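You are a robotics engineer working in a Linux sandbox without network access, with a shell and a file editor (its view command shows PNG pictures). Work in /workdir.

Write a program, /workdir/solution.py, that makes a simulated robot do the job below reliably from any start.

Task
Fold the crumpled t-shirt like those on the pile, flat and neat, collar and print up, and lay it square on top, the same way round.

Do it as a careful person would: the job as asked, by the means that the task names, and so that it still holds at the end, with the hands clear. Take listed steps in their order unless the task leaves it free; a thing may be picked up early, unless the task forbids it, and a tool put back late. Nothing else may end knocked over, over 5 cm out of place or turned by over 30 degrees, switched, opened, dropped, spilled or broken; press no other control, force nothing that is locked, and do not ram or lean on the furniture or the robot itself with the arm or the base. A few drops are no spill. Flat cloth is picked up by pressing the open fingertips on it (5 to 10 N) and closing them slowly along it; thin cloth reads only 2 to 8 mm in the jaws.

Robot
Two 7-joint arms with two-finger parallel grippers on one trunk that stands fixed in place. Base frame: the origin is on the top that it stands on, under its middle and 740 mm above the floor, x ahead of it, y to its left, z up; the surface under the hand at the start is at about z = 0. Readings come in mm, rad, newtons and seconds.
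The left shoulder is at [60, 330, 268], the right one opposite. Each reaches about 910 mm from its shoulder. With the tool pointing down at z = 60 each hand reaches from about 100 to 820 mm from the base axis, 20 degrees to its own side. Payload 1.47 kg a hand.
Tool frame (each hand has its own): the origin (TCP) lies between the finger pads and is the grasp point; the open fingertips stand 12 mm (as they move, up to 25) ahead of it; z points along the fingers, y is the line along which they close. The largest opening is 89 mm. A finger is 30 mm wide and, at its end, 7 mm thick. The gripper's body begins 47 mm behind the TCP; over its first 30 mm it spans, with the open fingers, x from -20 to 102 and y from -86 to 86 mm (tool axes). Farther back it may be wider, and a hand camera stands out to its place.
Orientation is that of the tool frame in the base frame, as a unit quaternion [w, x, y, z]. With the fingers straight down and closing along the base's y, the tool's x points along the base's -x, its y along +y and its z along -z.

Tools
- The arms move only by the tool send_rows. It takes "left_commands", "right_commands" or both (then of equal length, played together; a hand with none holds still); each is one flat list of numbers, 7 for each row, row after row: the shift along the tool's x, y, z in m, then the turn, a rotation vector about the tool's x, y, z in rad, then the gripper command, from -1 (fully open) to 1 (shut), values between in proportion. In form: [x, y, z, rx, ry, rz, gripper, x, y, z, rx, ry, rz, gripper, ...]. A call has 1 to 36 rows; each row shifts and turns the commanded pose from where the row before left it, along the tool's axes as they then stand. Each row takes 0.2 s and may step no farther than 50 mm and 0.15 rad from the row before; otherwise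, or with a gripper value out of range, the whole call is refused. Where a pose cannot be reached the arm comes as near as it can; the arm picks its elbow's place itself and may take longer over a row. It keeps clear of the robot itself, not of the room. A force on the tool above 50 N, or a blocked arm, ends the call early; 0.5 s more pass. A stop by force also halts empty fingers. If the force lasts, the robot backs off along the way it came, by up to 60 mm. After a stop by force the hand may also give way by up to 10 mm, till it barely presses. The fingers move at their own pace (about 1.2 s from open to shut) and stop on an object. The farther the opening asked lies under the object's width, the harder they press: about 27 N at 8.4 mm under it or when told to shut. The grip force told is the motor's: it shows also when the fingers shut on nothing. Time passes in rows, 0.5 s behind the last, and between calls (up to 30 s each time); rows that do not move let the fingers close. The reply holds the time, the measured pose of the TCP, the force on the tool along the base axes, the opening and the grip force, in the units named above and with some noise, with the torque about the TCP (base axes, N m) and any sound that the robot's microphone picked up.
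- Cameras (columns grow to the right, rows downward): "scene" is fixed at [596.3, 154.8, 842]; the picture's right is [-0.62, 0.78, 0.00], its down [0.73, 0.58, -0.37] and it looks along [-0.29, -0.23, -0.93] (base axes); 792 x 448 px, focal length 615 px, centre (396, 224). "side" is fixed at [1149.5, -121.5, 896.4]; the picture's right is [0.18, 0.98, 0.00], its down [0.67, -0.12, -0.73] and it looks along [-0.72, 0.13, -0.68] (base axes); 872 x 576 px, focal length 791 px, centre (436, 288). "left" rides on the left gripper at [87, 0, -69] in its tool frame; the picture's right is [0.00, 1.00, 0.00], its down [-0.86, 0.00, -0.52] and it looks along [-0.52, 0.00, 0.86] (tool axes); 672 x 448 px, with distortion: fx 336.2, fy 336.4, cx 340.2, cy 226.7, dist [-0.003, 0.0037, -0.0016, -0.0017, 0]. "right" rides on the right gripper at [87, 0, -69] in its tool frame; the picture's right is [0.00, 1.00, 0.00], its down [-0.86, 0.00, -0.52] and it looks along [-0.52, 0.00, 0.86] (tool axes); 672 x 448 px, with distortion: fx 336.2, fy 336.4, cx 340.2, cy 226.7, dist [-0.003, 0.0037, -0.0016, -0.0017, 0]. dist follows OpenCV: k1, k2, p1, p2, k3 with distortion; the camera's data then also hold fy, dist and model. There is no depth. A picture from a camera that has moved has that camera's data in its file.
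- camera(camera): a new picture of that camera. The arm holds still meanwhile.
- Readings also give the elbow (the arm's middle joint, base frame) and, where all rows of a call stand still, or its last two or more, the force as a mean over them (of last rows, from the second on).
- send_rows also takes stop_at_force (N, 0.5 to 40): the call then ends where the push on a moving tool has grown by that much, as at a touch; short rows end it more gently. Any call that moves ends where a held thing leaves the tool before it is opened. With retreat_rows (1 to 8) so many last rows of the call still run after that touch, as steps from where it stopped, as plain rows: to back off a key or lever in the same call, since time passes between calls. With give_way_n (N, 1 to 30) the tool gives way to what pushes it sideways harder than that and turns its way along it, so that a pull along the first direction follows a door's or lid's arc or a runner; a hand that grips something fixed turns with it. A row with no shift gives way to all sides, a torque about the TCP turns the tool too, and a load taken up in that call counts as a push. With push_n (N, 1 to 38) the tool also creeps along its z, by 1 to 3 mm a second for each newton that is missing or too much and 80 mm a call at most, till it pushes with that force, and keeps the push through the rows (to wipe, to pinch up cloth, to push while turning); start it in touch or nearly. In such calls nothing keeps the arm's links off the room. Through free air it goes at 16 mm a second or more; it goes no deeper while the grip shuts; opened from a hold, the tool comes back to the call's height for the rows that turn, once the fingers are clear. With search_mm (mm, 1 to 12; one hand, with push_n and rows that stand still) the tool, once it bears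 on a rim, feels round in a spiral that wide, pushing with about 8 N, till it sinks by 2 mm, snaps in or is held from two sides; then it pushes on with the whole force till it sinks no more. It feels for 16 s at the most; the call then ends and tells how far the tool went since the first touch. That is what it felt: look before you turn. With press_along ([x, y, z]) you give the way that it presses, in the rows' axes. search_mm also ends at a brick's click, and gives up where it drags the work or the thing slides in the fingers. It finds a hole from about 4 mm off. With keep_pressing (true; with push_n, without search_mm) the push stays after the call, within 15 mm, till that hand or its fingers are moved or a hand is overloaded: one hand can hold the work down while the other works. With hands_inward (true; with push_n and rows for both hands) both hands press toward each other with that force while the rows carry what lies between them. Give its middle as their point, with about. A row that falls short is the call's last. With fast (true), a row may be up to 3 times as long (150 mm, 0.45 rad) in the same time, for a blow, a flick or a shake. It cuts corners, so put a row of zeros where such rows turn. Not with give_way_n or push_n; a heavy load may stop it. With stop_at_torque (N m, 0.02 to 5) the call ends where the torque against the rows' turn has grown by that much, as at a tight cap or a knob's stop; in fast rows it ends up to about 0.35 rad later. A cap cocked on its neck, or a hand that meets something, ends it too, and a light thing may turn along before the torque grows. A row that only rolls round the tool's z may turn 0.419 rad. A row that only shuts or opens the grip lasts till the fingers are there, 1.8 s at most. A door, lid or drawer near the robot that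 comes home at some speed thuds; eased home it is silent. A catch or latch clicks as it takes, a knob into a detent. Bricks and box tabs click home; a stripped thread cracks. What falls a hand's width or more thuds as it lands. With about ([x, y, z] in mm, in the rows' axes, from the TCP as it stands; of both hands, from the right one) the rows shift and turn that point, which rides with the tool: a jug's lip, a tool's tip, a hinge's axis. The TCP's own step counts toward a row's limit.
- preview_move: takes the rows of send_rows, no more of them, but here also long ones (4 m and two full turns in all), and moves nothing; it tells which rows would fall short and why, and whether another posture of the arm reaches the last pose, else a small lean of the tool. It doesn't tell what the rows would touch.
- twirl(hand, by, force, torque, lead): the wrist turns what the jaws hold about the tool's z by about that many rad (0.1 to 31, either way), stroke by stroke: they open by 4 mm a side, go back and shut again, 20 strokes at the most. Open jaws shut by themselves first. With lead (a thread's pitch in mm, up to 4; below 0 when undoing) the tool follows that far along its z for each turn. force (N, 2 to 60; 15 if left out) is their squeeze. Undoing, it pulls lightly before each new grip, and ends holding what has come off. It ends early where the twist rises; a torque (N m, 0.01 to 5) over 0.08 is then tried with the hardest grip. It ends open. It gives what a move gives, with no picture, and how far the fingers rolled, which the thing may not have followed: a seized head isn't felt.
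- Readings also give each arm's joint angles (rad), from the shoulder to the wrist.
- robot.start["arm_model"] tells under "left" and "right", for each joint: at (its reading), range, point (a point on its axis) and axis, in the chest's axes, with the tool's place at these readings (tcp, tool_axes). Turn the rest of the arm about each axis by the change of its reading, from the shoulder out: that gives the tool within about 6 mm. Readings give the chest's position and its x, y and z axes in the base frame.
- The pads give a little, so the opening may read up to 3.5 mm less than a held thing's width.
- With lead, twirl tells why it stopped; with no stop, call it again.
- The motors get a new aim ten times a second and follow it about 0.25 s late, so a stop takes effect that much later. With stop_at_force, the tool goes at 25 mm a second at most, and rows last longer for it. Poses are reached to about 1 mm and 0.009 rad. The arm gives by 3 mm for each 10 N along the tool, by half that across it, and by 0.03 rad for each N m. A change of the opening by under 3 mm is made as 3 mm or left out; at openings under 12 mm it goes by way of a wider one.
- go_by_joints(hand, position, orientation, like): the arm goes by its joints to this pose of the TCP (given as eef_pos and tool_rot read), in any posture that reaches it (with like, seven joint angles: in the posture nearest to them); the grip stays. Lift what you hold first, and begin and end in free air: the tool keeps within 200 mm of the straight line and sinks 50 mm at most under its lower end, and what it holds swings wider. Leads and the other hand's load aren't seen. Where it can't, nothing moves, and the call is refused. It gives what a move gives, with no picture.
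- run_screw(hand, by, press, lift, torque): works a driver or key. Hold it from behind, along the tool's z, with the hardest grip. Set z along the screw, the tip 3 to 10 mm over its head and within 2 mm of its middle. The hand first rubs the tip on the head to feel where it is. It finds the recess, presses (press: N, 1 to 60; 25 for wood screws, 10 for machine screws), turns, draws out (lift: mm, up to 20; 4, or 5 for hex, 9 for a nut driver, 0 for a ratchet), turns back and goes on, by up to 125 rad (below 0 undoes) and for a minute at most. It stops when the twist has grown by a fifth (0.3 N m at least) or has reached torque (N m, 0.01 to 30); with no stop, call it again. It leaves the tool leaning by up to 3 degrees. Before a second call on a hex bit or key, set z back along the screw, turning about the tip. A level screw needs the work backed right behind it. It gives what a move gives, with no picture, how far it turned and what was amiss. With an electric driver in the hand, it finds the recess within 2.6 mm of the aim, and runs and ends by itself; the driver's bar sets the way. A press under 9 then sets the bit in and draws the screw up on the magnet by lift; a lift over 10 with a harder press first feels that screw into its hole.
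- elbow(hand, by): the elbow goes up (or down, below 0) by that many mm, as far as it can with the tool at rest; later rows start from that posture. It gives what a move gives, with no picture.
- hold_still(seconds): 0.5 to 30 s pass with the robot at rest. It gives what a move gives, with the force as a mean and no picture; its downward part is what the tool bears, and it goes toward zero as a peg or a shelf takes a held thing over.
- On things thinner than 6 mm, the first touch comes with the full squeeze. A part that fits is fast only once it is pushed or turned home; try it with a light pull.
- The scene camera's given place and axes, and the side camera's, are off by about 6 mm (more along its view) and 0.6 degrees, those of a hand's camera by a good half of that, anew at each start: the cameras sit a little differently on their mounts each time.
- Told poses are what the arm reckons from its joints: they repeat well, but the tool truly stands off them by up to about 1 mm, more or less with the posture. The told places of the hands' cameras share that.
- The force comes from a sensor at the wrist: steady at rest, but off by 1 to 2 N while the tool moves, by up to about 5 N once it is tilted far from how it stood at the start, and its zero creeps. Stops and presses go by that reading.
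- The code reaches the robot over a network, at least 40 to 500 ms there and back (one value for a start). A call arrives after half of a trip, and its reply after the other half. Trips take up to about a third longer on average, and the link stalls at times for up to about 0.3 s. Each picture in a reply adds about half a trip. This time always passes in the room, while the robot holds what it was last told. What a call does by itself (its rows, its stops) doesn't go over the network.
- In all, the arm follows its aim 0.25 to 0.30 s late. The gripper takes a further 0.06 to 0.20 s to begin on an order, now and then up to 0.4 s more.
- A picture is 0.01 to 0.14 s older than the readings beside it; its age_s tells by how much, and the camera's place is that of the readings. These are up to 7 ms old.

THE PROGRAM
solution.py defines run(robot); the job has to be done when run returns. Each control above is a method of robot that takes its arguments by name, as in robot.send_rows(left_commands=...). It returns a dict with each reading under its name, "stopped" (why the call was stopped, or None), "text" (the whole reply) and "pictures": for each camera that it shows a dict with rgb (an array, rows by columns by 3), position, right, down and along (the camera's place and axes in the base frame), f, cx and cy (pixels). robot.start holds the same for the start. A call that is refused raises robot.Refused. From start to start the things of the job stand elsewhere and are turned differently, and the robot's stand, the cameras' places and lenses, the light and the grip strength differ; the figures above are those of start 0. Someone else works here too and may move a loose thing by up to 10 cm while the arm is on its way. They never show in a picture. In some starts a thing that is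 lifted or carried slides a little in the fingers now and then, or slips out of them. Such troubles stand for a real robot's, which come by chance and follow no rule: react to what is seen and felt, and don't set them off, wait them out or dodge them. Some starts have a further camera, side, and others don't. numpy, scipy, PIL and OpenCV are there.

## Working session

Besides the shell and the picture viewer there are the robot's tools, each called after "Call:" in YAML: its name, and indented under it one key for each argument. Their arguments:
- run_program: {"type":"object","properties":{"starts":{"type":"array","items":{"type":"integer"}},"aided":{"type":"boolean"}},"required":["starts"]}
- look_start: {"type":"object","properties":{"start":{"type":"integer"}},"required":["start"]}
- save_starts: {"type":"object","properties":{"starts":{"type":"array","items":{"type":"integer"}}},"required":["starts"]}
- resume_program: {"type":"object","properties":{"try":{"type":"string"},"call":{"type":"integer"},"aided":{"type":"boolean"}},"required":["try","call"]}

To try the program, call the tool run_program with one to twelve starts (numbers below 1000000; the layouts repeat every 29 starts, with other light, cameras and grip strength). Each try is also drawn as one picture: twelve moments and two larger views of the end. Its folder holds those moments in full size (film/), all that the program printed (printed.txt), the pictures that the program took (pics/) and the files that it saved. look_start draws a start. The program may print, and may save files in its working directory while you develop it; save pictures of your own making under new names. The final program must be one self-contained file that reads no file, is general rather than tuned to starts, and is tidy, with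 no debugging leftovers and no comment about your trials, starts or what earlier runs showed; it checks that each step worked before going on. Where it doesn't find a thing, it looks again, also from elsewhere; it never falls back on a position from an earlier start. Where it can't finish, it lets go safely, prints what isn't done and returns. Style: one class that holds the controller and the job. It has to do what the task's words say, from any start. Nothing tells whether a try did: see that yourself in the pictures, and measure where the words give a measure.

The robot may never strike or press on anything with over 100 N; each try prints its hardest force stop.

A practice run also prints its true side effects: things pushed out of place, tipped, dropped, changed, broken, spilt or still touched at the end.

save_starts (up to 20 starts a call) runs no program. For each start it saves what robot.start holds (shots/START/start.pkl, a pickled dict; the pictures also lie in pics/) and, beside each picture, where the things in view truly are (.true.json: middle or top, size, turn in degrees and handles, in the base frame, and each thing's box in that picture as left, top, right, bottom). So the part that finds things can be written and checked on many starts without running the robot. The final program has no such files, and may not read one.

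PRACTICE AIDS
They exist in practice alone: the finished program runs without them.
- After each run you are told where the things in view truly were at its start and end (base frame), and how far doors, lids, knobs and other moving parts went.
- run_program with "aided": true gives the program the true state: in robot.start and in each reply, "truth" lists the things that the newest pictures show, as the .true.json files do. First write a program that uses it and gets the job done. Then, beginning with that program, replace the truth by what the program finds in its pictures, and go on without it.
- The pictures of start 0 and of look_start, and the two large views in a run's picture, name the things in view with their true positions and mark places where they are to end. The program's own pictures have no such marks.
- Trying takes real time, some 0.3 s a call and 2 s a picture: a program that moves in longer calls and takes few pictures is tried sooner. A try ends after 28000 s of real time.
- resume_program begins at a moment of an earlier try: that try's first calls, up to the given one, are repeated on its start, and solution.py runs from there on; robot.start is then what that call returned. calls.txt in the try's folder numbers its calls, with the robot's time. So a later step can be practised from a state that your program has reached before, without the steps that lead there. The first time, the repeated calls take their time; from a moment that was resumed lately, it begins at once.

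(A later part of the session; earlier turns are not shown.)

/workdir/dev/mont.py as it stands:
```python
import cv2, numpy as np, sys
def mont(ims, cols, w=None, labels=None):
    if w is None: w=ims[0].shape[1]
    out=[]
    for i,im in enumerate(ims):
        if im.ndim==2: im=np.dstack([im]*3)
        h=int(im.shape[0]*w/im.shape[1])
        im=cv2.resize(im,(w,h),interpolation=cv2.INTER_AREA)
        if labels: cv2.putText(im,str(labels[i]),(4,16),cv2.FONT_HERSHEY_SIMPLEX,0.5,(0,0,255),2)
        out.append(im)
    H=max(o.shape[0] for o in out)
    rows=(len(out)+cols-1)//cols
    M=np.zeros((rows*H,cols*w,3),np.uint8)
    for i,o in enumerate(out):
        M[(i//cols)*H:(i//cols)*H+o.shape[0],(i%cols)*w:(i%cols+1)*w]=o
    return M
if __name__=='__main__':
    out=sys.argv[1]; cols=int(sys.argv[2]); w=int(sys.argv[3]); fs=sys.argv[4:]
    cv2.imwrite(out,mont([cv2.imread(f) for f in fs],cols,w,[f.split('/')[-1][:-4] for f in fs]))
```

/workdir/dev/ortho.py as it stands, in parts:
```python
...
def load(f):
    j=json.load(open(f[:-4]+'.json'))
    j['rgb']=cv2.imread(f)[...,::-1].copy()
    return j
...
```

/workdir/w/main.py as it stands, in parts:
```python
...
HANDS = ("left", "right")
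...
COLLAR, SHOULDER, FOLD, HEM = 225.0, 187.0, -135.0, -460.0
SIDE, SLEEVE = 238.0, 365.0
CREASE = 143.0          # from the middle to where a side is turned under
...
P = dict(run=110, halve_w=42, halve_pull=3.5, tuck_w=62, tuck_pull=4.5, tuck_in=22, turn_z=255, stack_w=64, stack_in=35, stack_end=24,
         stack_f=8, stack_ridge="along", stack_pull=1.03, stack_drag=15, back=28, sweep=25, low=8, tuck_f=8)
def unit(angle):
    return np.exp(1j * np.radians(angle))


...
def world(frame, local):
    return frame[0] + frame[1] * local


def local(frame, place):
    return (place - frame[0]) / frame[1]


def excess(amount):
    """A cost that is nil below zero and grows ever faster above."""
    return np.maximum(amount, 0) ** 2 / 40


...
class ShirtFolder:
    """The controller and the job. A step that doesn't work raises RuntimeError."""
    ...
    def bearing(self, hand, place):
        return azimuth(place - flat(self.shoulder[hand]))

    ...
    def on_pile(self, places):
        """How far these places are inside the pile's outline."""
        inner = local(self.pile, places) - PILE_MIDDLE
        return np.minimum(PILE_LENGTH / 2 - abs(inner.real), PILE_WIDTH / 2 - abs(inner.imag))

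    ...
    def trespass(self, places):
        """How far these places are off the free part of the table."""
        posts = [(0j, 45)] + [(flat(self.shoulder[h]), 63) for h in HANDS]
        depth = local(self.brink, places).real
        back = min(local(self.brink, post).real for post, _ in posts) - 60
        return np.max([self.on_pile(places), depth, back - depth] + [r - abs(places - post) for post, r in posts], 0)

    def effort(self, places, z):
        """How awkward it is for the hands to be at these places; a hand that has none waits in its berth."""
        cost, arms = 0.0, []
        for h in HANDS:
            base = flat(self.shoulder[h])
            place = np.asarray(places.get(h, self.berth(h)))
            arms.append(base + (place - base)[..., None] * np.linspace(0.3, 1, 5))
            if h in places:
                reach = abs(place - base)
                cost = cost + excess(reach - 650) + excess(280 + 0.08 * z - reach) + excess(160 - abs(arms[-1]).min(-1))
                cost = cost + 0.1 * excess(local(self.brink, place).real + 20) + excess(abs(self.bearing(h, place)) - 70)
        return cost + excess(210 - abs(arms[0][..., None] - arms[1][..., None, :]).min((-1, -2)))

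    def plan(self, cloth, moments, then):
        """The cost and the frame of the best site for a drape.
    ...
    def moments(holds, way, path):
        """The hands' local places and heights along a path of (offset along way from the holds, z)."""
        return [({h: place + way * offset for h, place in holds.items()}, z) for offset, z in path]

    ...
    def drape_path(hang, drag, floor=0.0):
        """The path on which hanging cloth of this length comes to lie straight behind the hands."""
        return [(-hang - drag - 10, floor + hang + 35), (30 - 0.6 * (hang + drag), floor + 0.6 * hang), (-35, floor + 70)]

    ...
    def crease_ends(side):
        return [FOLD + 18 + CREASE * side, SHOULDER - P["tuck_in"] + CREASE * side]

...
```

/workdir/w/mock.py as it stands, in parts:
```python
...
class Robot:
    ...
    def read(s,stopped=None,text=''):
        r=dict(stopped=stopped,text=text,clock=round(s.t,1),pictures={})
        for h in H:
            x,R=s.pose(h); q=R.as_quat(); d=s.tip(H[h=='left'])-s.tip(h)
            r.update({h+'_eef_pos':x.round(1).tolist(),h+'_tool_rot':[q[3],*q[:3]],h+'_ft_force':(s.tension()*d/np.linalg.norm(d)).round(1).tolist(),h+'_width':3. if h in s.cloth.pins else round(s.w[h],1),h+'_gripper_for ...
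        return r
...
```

Call:
run_program:
  starts: [1,2,9,12,16,18,19,21,24,25,27,8]

```text
start 1: the program ran to its end; ended at 9 s after 4 calls; force stops 0; side effects: none; picture: runs/011_start1/film.png
truly, at the start (base frame, mm): blue work t-shirt middle [224.0, 40.0, 37.0], its own corners (two of the hem, then the upper outer ends) [[330.0, 25.0, 2.0], [212.0, 8.0, 2.0], [245.0, -105.0, 1.0], [294.0, 64.0, 1.0]], the middle of its top edge [79.0, 6.0, 2.0], 14% lying open; folded blue t-shirt middle [477.0, 400.0, 29.0], turned 38.0 degrees; folded blue t-shirt middle [483.0, 410.0, 9.0], turned 35.0 degrees
truly, at the end (base frame, mm): blue work t-shirt middle [224.0, 40.0, 37.0], its own corners (two of the hem, then the upper outer ends) [[330.0, 25.0, 2.0], [212.0, 8.0, 2.0], [245.0, -105.0, 1.0], [294.0, 64.0, 1.0]], the middle of its top edge [79.0, 6.0, 2.0], 14% lying open
variant {}
[(501, 367), '128.1deg'] 348.2 -44.9deg
clock 7.6 stage survey None

start 2: the program ran to its end; ended at 9 s after 4 calls; force stops 0; side effects: none; picture: runs/011_start2/film.png
truly, at the start (base frame, mm): blue work t-shirt middle [558.0, -30.0, 37.0], its own corners (two of the hem, then the upper outer ends) [[636.0, -102.0, 2.0], [530.0, -49.0, 2.0], [493.0, -161.0, 1.0], [629.0, -49.0, 1.0]], the middle of its top edge [419.0, 24.0, 2.0], 14% lying open; folded blue t-shirt middle [717.0, 341.0, 29.0], turned 56.0 degrees
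truly, at the end (base frame, mm): blue work t-shirt middle [558.0, -30.0, 37.0], its own corners (two of the hem, then the upper outer ends) [[636.0, -102.0, 2.0], [530.0, -49.0, 2.0], [493.0, -161.0, 1.0], [629.0, -49.0, 1.0]], the middle of its top edge [419.0, 24.0, 2.0], 14% lying open
variant {}
[(747, 320), '146.2deg'] 600.6 -44.8deg
clock 7.8 stage survey None

start 9: the program ran to its end; ended at 9 s after 4 calls; force stops 0; side effects: none; picture: runs/011_start9/film.png
truly, at the start (base frame, mm): blue work t-shirt middle [482.0, 129.0, 37.0], its own corners (two of the hem, then the upper outer ends) [[556.0, 52.0, 2.0], [453.0, 111.0, 2.0], [409.0, 2.0, 1.0], [552.0, 104.0, 1.0]], the middle of its top edge [348.0, 192.0, 2.0], 14% lying open
truly, at the end (base frame, mm): blue work t-shirt middle [482.0, 129.0, 37.0], its own corners (two of the hem, then the upper outer ends) [[556.0, 52.0, 2.0], [453.0, 111.0, 2.0], [409.0, 2.0, 1.0], [552.0, 104.0, 1.0]], the middle of its top edge [348.0, 192.0, 2.0], 14% lying open
variant {}
[(775, 338), '147.8deg'] 555.4 -44.2deg
clock 7.7 stage survey None

start 12: the program ran to its end; ended at 8 s after 4 calls; force stops 0; side effects: none; picture: runs/011_start12/film.png
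truly, at the start (base frame, mm): blue work t-shirt middle [372.0, 159.0, 37.0], its own corners (two of the hem, then the upper outer ends) [[445.0, 80.0, 2.0], [343.0, 141.0, 2.0], [297.0, 32.0, 1.0], [442.0, 133.0, 1.0]], the middle of its top edge [238.0, 223.0, 2.0], 14% lying open; folded blue t-shirt middle [559.0, 485.0, 29.0], turned 61.0 degrees; folded blue t-shirt middle [560.0, 492.0, 9.0], turned 58.0 degrees
truly, at the end (base frame, mm): blue work t-shirt middle [372.0, 159.0, 37.0], its own corners (two of the hem, then the upper outer ends) [[445.0, 80.0, 2.0], [343.0, 141.0, 2.0], [297.0, 32.0, 1.0], [442.0, 133.0, 1.0]], the middle of its top edge [238.0, 223.0, 2.0], 14% lying open
variant {}
[(596, 468), '150.4deg'] 391.2 -45.6deg
clock 7.6 stage survey None

start 16: the program ran to its end; ended at 8 s after 4 calls; force stops 0; side effects: none; picture: runs/011_start16/film.png
truly, at the start (base frame, mm): blue work t-shirt middle [516.0, 56.0, 37.0], its own corners (two of the hem, then the upper outer ends) [[619.0, 28.0, 2.0], [501.0, 26.0, 2.0], [520.0, -91.0, 1.0], [589.0, 71.0, 1.0]], the middle of its top edge [368.0, 40.0, 2.0], 14% lying open
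truly, at the end (base frame, mm): blue work t-shirt middle [516.0, 56.0, 37.0], its own corners (two of the hem, then the upper outer ends) [[619.0, 28.0, 2.0], [501.0, 26.0, 2.0], [520.0, -91.0, 1.0], [589.0, 71.0, 1.0]], the middle of its top edge [368.0, 40.0, 2.0], 14% lying open
variant {}
[(757, 327), '134.8deg'] 497.0 -45.2deg
clock 7.6 stage survey None

start 18: the program ran to its end; ended at 8 s after 4 calls; force stops 0; side effects: none; picture: runs/011_start18/film.png
truly, at the start (base frame, mm): blue work t-shirt middle [178.0, -164.0, 37.0], its own corners (two of the hem, then the upper outer ends) [[207.0, -267.0, 2.0], [144.0, -166.0, 2.0], [54.0, -242.0, 1.0], [229.0, -219.0, 1.0]], the middle of its top edge [89.0, -46.0, 2.0], 14% lying open; folded blue t-shirt middle [638.0, -212.0, 29.0], turned 9.0 degrees; folded blue t-shirt middle [636.0, -207.0, 9.0], turned 7.0 degrees
truly, at the end (base frame, mm): blue work t-shirt middle [178.0, -164.0, 37.0], its own corners (two of the hem, then the upper outer ends) [[207.0, -267.0, 2.0], [144.0, -166.0, 2.0], [54.0, -242.0, 1.0], [229.0, -219.0, 1.0]], the middle of its top edge [89.0, -46.0, 2.0], 14% lying open
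variant {}
[(641, -247), '99.5deg'] 452.5 -89.5deg
clock 7.3 stage survey None

start 19: the program ran to its end; ended at 9 s after 4 calls; force stops 0; side effects: none; picture: runs/011_start19/film.png
truly, at the start (base frame, mm): blue work t-shirt middle [268.0, -35.0, 37.0], its own corners (two of the hem, then the upper outer ends) [[371.0, -64.0, 2.0], [252.0, -65.0, 2.0], [269.0, -182.0, 1.0], [341.0, -21.0, 1.0]], the middle of its top edge [120.0, -50.0, 2.0], 15% lying open; folded blue t-shirt middle [452.0, 274.0, 29.0], turned 47.0 degrees; folded blue t-shirt middle [453.0, 282.0, 9.0], turned 45.0 degrees
truly, at the end (base frame, mm): blue work t-shirt middle [268.0, -35.0, 37.0], its own corners (two of the hem, then the upper outer ends) [[371.0, -64.0, 2.0], [252.0, -65.0, 2.0], [269.0, -182.0, 1.0], [341.0, -21.0, 1.0]], the middle of its top edge [120.0, -50.0, 2.0], 15% lying open
variant {}
[(482, 241), '137.5deg'] 454.8 -44.5deg
clock 7.5 stage survey None

start 21: the program ran to its end; ended at 9 s after 4 calls; force stops 0; side effects: none; picture: runs/011_start21/film.png
truly, at the start (base frame, mm): blue work t-shirt middle [458.0, -142.0, 37.0], its own corners (two of the hem, then the upper outer ends) [[560.0, -173.0, 2.0], [441.0, -171.0, 2.0], [457.0, -288.0, 1.0], [531.0, -128.0, 1.0]], the middle of its top edge [310.0, -153.0, 2.0], 14% lying open; folded blue t-shirt middle [610.0, 194.0, 29.0], turned 57.0 degrees; folded blue t-shirt middle [608.0, 197.0, 9.0], turned 54.0 degrees
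truly, at the end (base frame, mm): blue work t-shirt middle [458.0, -142.0, 37.0], its own corners (two of the hem, then the upper outer ends) [[560.0, -173.0, 2.0], [441.0, -171.0, 2.0], [457.0, -288.0, 1.0], [531.0, -128.0, 1.0]], the middle of its top edge [310.0, -153.0, 2.0], 14% lying open
variant {}
[(639, 172), '147.1deg'] 600.5 -43.9deg
clock 7.4 stage survey None

start 24: the program ran to its end; ended at 8 s after 4 calls; force stops 0; side effects: none; picture: runs/011_start24/film.png
truly, at the start (base frame, mm): blue work t-shirt middle [490.0, -72.0, 37.0], its own corners (two of the hem, then the upper outer ends) [[595.0, -92.0, 2.0], [477.0, -103.0, 2.0], [504.0, -218.0, 1.0], [562.0, -51.0, 1.0]], the middle of its top edge [344.0, -99.0, 2.0], 14% lying open; folded blue t-shirt middle [625.0, 213.0, 29.0], turned 47.0 degrees; folded blue t-shirt middle [626.0, 220.0, 9.0], turned 45.0 degrees
truly, at the end (base frame, mm): blue work t-shirt middle [490.0, -72.0, 37.0], its own corners (two of the hem, then the upper outer ends) [[595.0, -92.0, 2.0], [477.0, -103.0, 2.0], [504.0, -218.0, 1.0], [562.0, -51.0, 1.0]], the middle of its top edge [344.0, -99.0, 2.0], 14% lying open
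variant {}
[(651, 187), '137.7deg'] 593.2 -45.3deg
clock 7.2 stage survey None

start 25: the program ran to its end; ended at 9 s after 4 calls; force stops 0; side effects: none; picture: runs/011_start25/film.png
truly, at the start (base frame, mm): blue work t-shirt middle [546.0, -119.0, 37.0], its own corners (two of the hem, then the upper outer ends) [[650.0, -96.0, 2.0], [546.0, -153.0, 2.0], [617.0, -247.0, 1.0], [603.0, -71.0, 1.0]], the middle of its top edge [423.0, -201.0, 2.0], 14% lying open; folded blue t-shirt middle [497.0, 311.0, 29.0], turned 83.0 degrees; folded blue t-shirt middle [493.0, 323.0, 9.0], turned 81.0 degrees
truly, at the end (base frame, mm): blue work t-shirt middle [546.0, -119.0, 37.0], its own corners (two of the hem, then the upper outer ends) [[650.0, -96.0, 2.0], [546.0, -153.0, 2.0], [617.0, -247.0, 1.0], [603.0, -71.0, 1.0]], the middle of its top edge [423.0, -201.0, 2.0], 14% lying open
variant {}
[(532, 301), '173.5deg'] 745.5 -0.5deg
clock 7.5 stage survey None

start 27: the program ran to its end; ended at 8 s after 4 calls; force stops 0; side effects: none; picture: runs/011_start27/film.png
truly, at the start (base frame, mm): blue work t-shirt middle [550.0, 91.0, 37.0], its own corners (two of the hem, then the upper outer ends) [[626.0, 16.0, 2.0], [522.0, 72.0, 2.0], [481.0, -39.0, 1.0], [621.0, 69.0, 1.0]], the middle of its top edge [413.0, 149.0, 2.0], 14% lying open
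truly, at the end (base frame, mm): blue work t-shirt middle [550.0, 91.0, 37.0], its own corners (two of the hem, then the upper outer ends) [[626.0, 16.0, 2.0], [522.0, 72.0, 2.0], [481.0, -39.0, 1.0], [621.0, 69.0, 1.0]], the middle of its top edge [413.0, 149.0, 2.0], 14% lying open
variant {}
[(762, 361), '154.3deg'] 547.8 -44.7deg
clock 7.3 stage survey None

start 8: the program ran to its end; ended at 8 s after 4 calls; force stops 0; side effects: none; picture: runs/011_start8/film.png
truly, at the start (base frame, mm): blue work t-shirt middle [414.0, -42.0, 37.0], its own corners (two of the hem, then the upper outer ends) [[488.0, -119.0, 2.0], [385.0, -60.0, 2.0], [342.0, -170.0, 1.0], [485.0, -66.0, 1.0]], the middle of its top edge [279.0, 20.0, 2.0], 14% lying open; folded blue t-shirt middle [634.0, 277.0, 29.0], turned 33.0 degrees; folded blue t-shirt middle [637.0, 283.0, 9.0], turned 31.0 degrees
truly, at the end (base frame, mm): blue work t-shirt middle [414.0, -42.0, 37.0], its own corners (two of the hem, then the upper outer ends) [[488.0, -119.0, 2.0], [385.0, -60.0, 2.0], [342.0, -170.0, 1.0], [485.0, -66.0, 1.0]], the middle of its top edge [279.0, 20.0, 2.0], 14% lying open
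variant {}
[(652, 240), '123.7deg'] 551.4 -44.3deg
clock 7.4 stage survey None
```

```bash
cd /workdir; python3 dev/mont.py /tmp/m.png 4 480 runs/011_start{1,2,9,12,16,18,19,21,24,25,27,8}/v*.jpg
```

```text
(no output)
```

View /tmp/m.png

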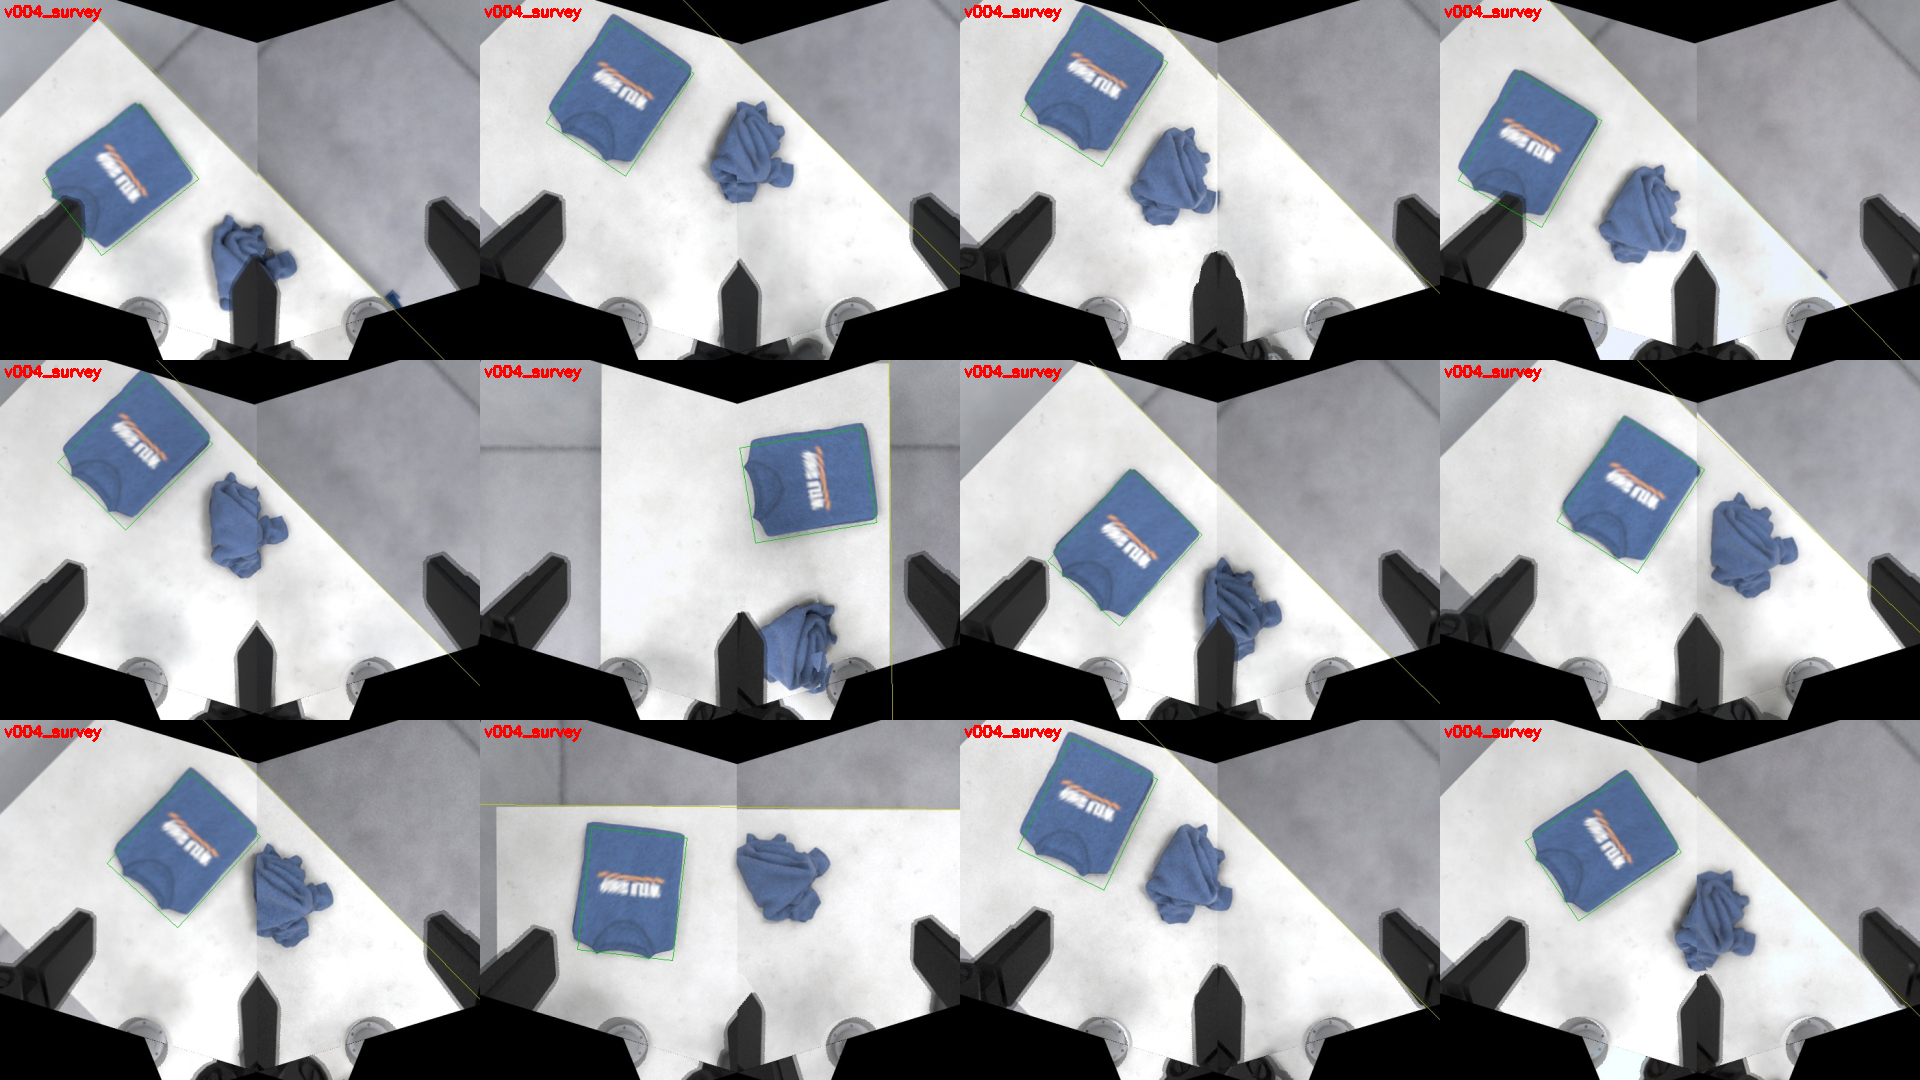

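```bash
cd /workdir/w; python3 - <<'E'
import json,numpy as np
L=json.load(open('../dev/layouts.json'))
for n,(p,a) in {9:((775,338),147.8),27:((762,361),154.3),16:((757,327),134.8)}.items():
    c=complex(*p)+41*np.exp(1j*np.radians(a)); L[str(n)]['pile']=[round(c.real),round(c.imag)]; L[str(n)]['yaw']=round(a-90.4)
json.dump(L,open('../dev/layouts.json','w'))
s=open('main.py').read()
s=s.replace("""        return np.max([self.on_pile(places), depth, back - depth] + [r - abs(places - post) for post, r in posts], 0)""",
"""        aside = np.minimum(abs(np.imag(places)) - 440, 400 - np.real(places))
        return np.max([self.on_pile(places), depth, back - depth, aside] + [r - abs(places - post) for post, r in posts], 0)""")
s=s.replace("""                cost = cost + 0.1 * excess(local(self.brink, place).real + 20) + excess(abs(self.bearing(h, place)) - 70)""",
"""                cost = cost + 0.05 * excess(local(self.brink, place).real + 20) + excess(120 + 0.2 * z - place.real)
                cost = cost + excess(np.minimum(abs(place.imag) - 420, 430 - place.real)) * (z < 200)""")
open('main.py','w').write(s)
E
cat > /tmp/p.py <<'E'
import sys,glob,cv2,numpy as np,pickle,json
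sys.path.insert(0,'/workdir/dev')
from mont import mont
exec(open('/workdir/w/main.py').read())
L=json.load(open('/workdir/dev/layouts.json'))
class Rb: pass
def px(p): return int((600-p.imag)/4),int((900-p.real)/4)
def poly(im,pts,c): cv2.polylines(im,[np.array([px(p) for p in pts])],True,c,1)
def sym(h): h=np.array(h); return np.r_[h,h.conj()[::-1]]
ims=[];labs=[]
for n in map(int,sys.argv[1:]):
    rb=Rb(); rb.start=pickle.load(open(f'/workdir/shots/{n}/start.pkl','rb')); x=ShirtFolder(rb); l=L[str(n)]
    d=unit(l['yaw']+90); x.pile=(complex(*l['pile'])-41*d,d); w=unit(-l['ang']); x.brink=(w*l['edge'],w)
    jobs=[]
    for side in (1j,-1j):
        path=x.drape_path(500,20)[:2]+[(-110,140)]
        cloth=[(-20+SIDE*s,1) for s in (1j,-1j)]+[(-20,1)]+[(200+SIDE*s,0.1) for s in (1j,-1j)]
        jobs.append(('SS',cloth,x.moments({"left":500+320*side,"right":500-320*side},1,path),[{"left":220*side,"right":-220*side}],sym([238j,330+238j])))
    hang,end=COLLAR-HEM-15,FOLD-50-P['run']
    top=[225+72j,187+143j,165+200j,90+300j,-80+288j,-60+238j]
    for side in (1j,-1j):
        path=[(end-COLLAR-35,hang+35),(end-10,hang-200),(end-FOLD+85,FOLD-50-HEM-15),(0,30)]
        cloth=[(p,w) for s in (1j,-1j) for p,w in ((SHOULDER+150*s,0.1),(50+280*s,0.05),(FOLD+SIDE*s,1),(end+SIDE*s,0.3))]+[(0j,1)]
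        jobs.append(('flat',cloth,x.moments({"left":end+222*side,"right":end-222*side},-1,path),[{"left":FOLD+220*side,"right":FOLD-220*side}],sym(top+[end+238j])))
    for side in (1j,-1j):
        cloth=[(p,w) for s in (1j,-1j) for p,w in ((COLLAR+CREASE*s,1),(FOLD+CREASE*s,1),(FOLD+SIDE*s,0.2),(50+320*s,0.03))]
        cr=[dict(zip(HANDS,x.crease_ends(s)[::o])) for s in (1j,-1j) for o in (1,-1)]
        jobs.append(('half',cloth,x.moments({"left":FOLD+21+220*side,"right":FOLD+21-220*side},-1,x.drape_path(339,30)+[(0,20)]),cr,sym(top+[FOLD+238j])))
    for name,cloth,mo,then,outline in jobs:
        c,f=x.plan(cloth,mo,then)
        im=np.full((250,300,3),255,np.uint8)
        poly(im,world(x.brink,np.array([-2000j,2000j])),(0,0,0)); poly(im,world(x.pile,41+sym([180+140j,-180+140j])),(0,160,0))
        for p,r in ((0j,45),(60+330j,63),(60-330j,63)): cv2.circle(im,px(p),r//4,(0,0,0))
        poly(im,world(f,outline),(200,0,0))
        for h,col in zip(HANDS,((0,0,255),(255,0,255))):
            pts=[world(f,m[h]) for m,z in mo]; poly(im,pts,col); cv2.circle(im,px(pts[-1]),3,col,-1)
        ims.append(im); labs.append(f'{n} {name} {c:.0f}')
cv2.imwrite('/tmp/m.png',mont(ims,6,300,labs))
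E
time python3 /tmp/p.py 17 2 15 6 19 7 1
```

```text
real	0m3.972s
user	0m3.456s
sys	0m0.704s
```

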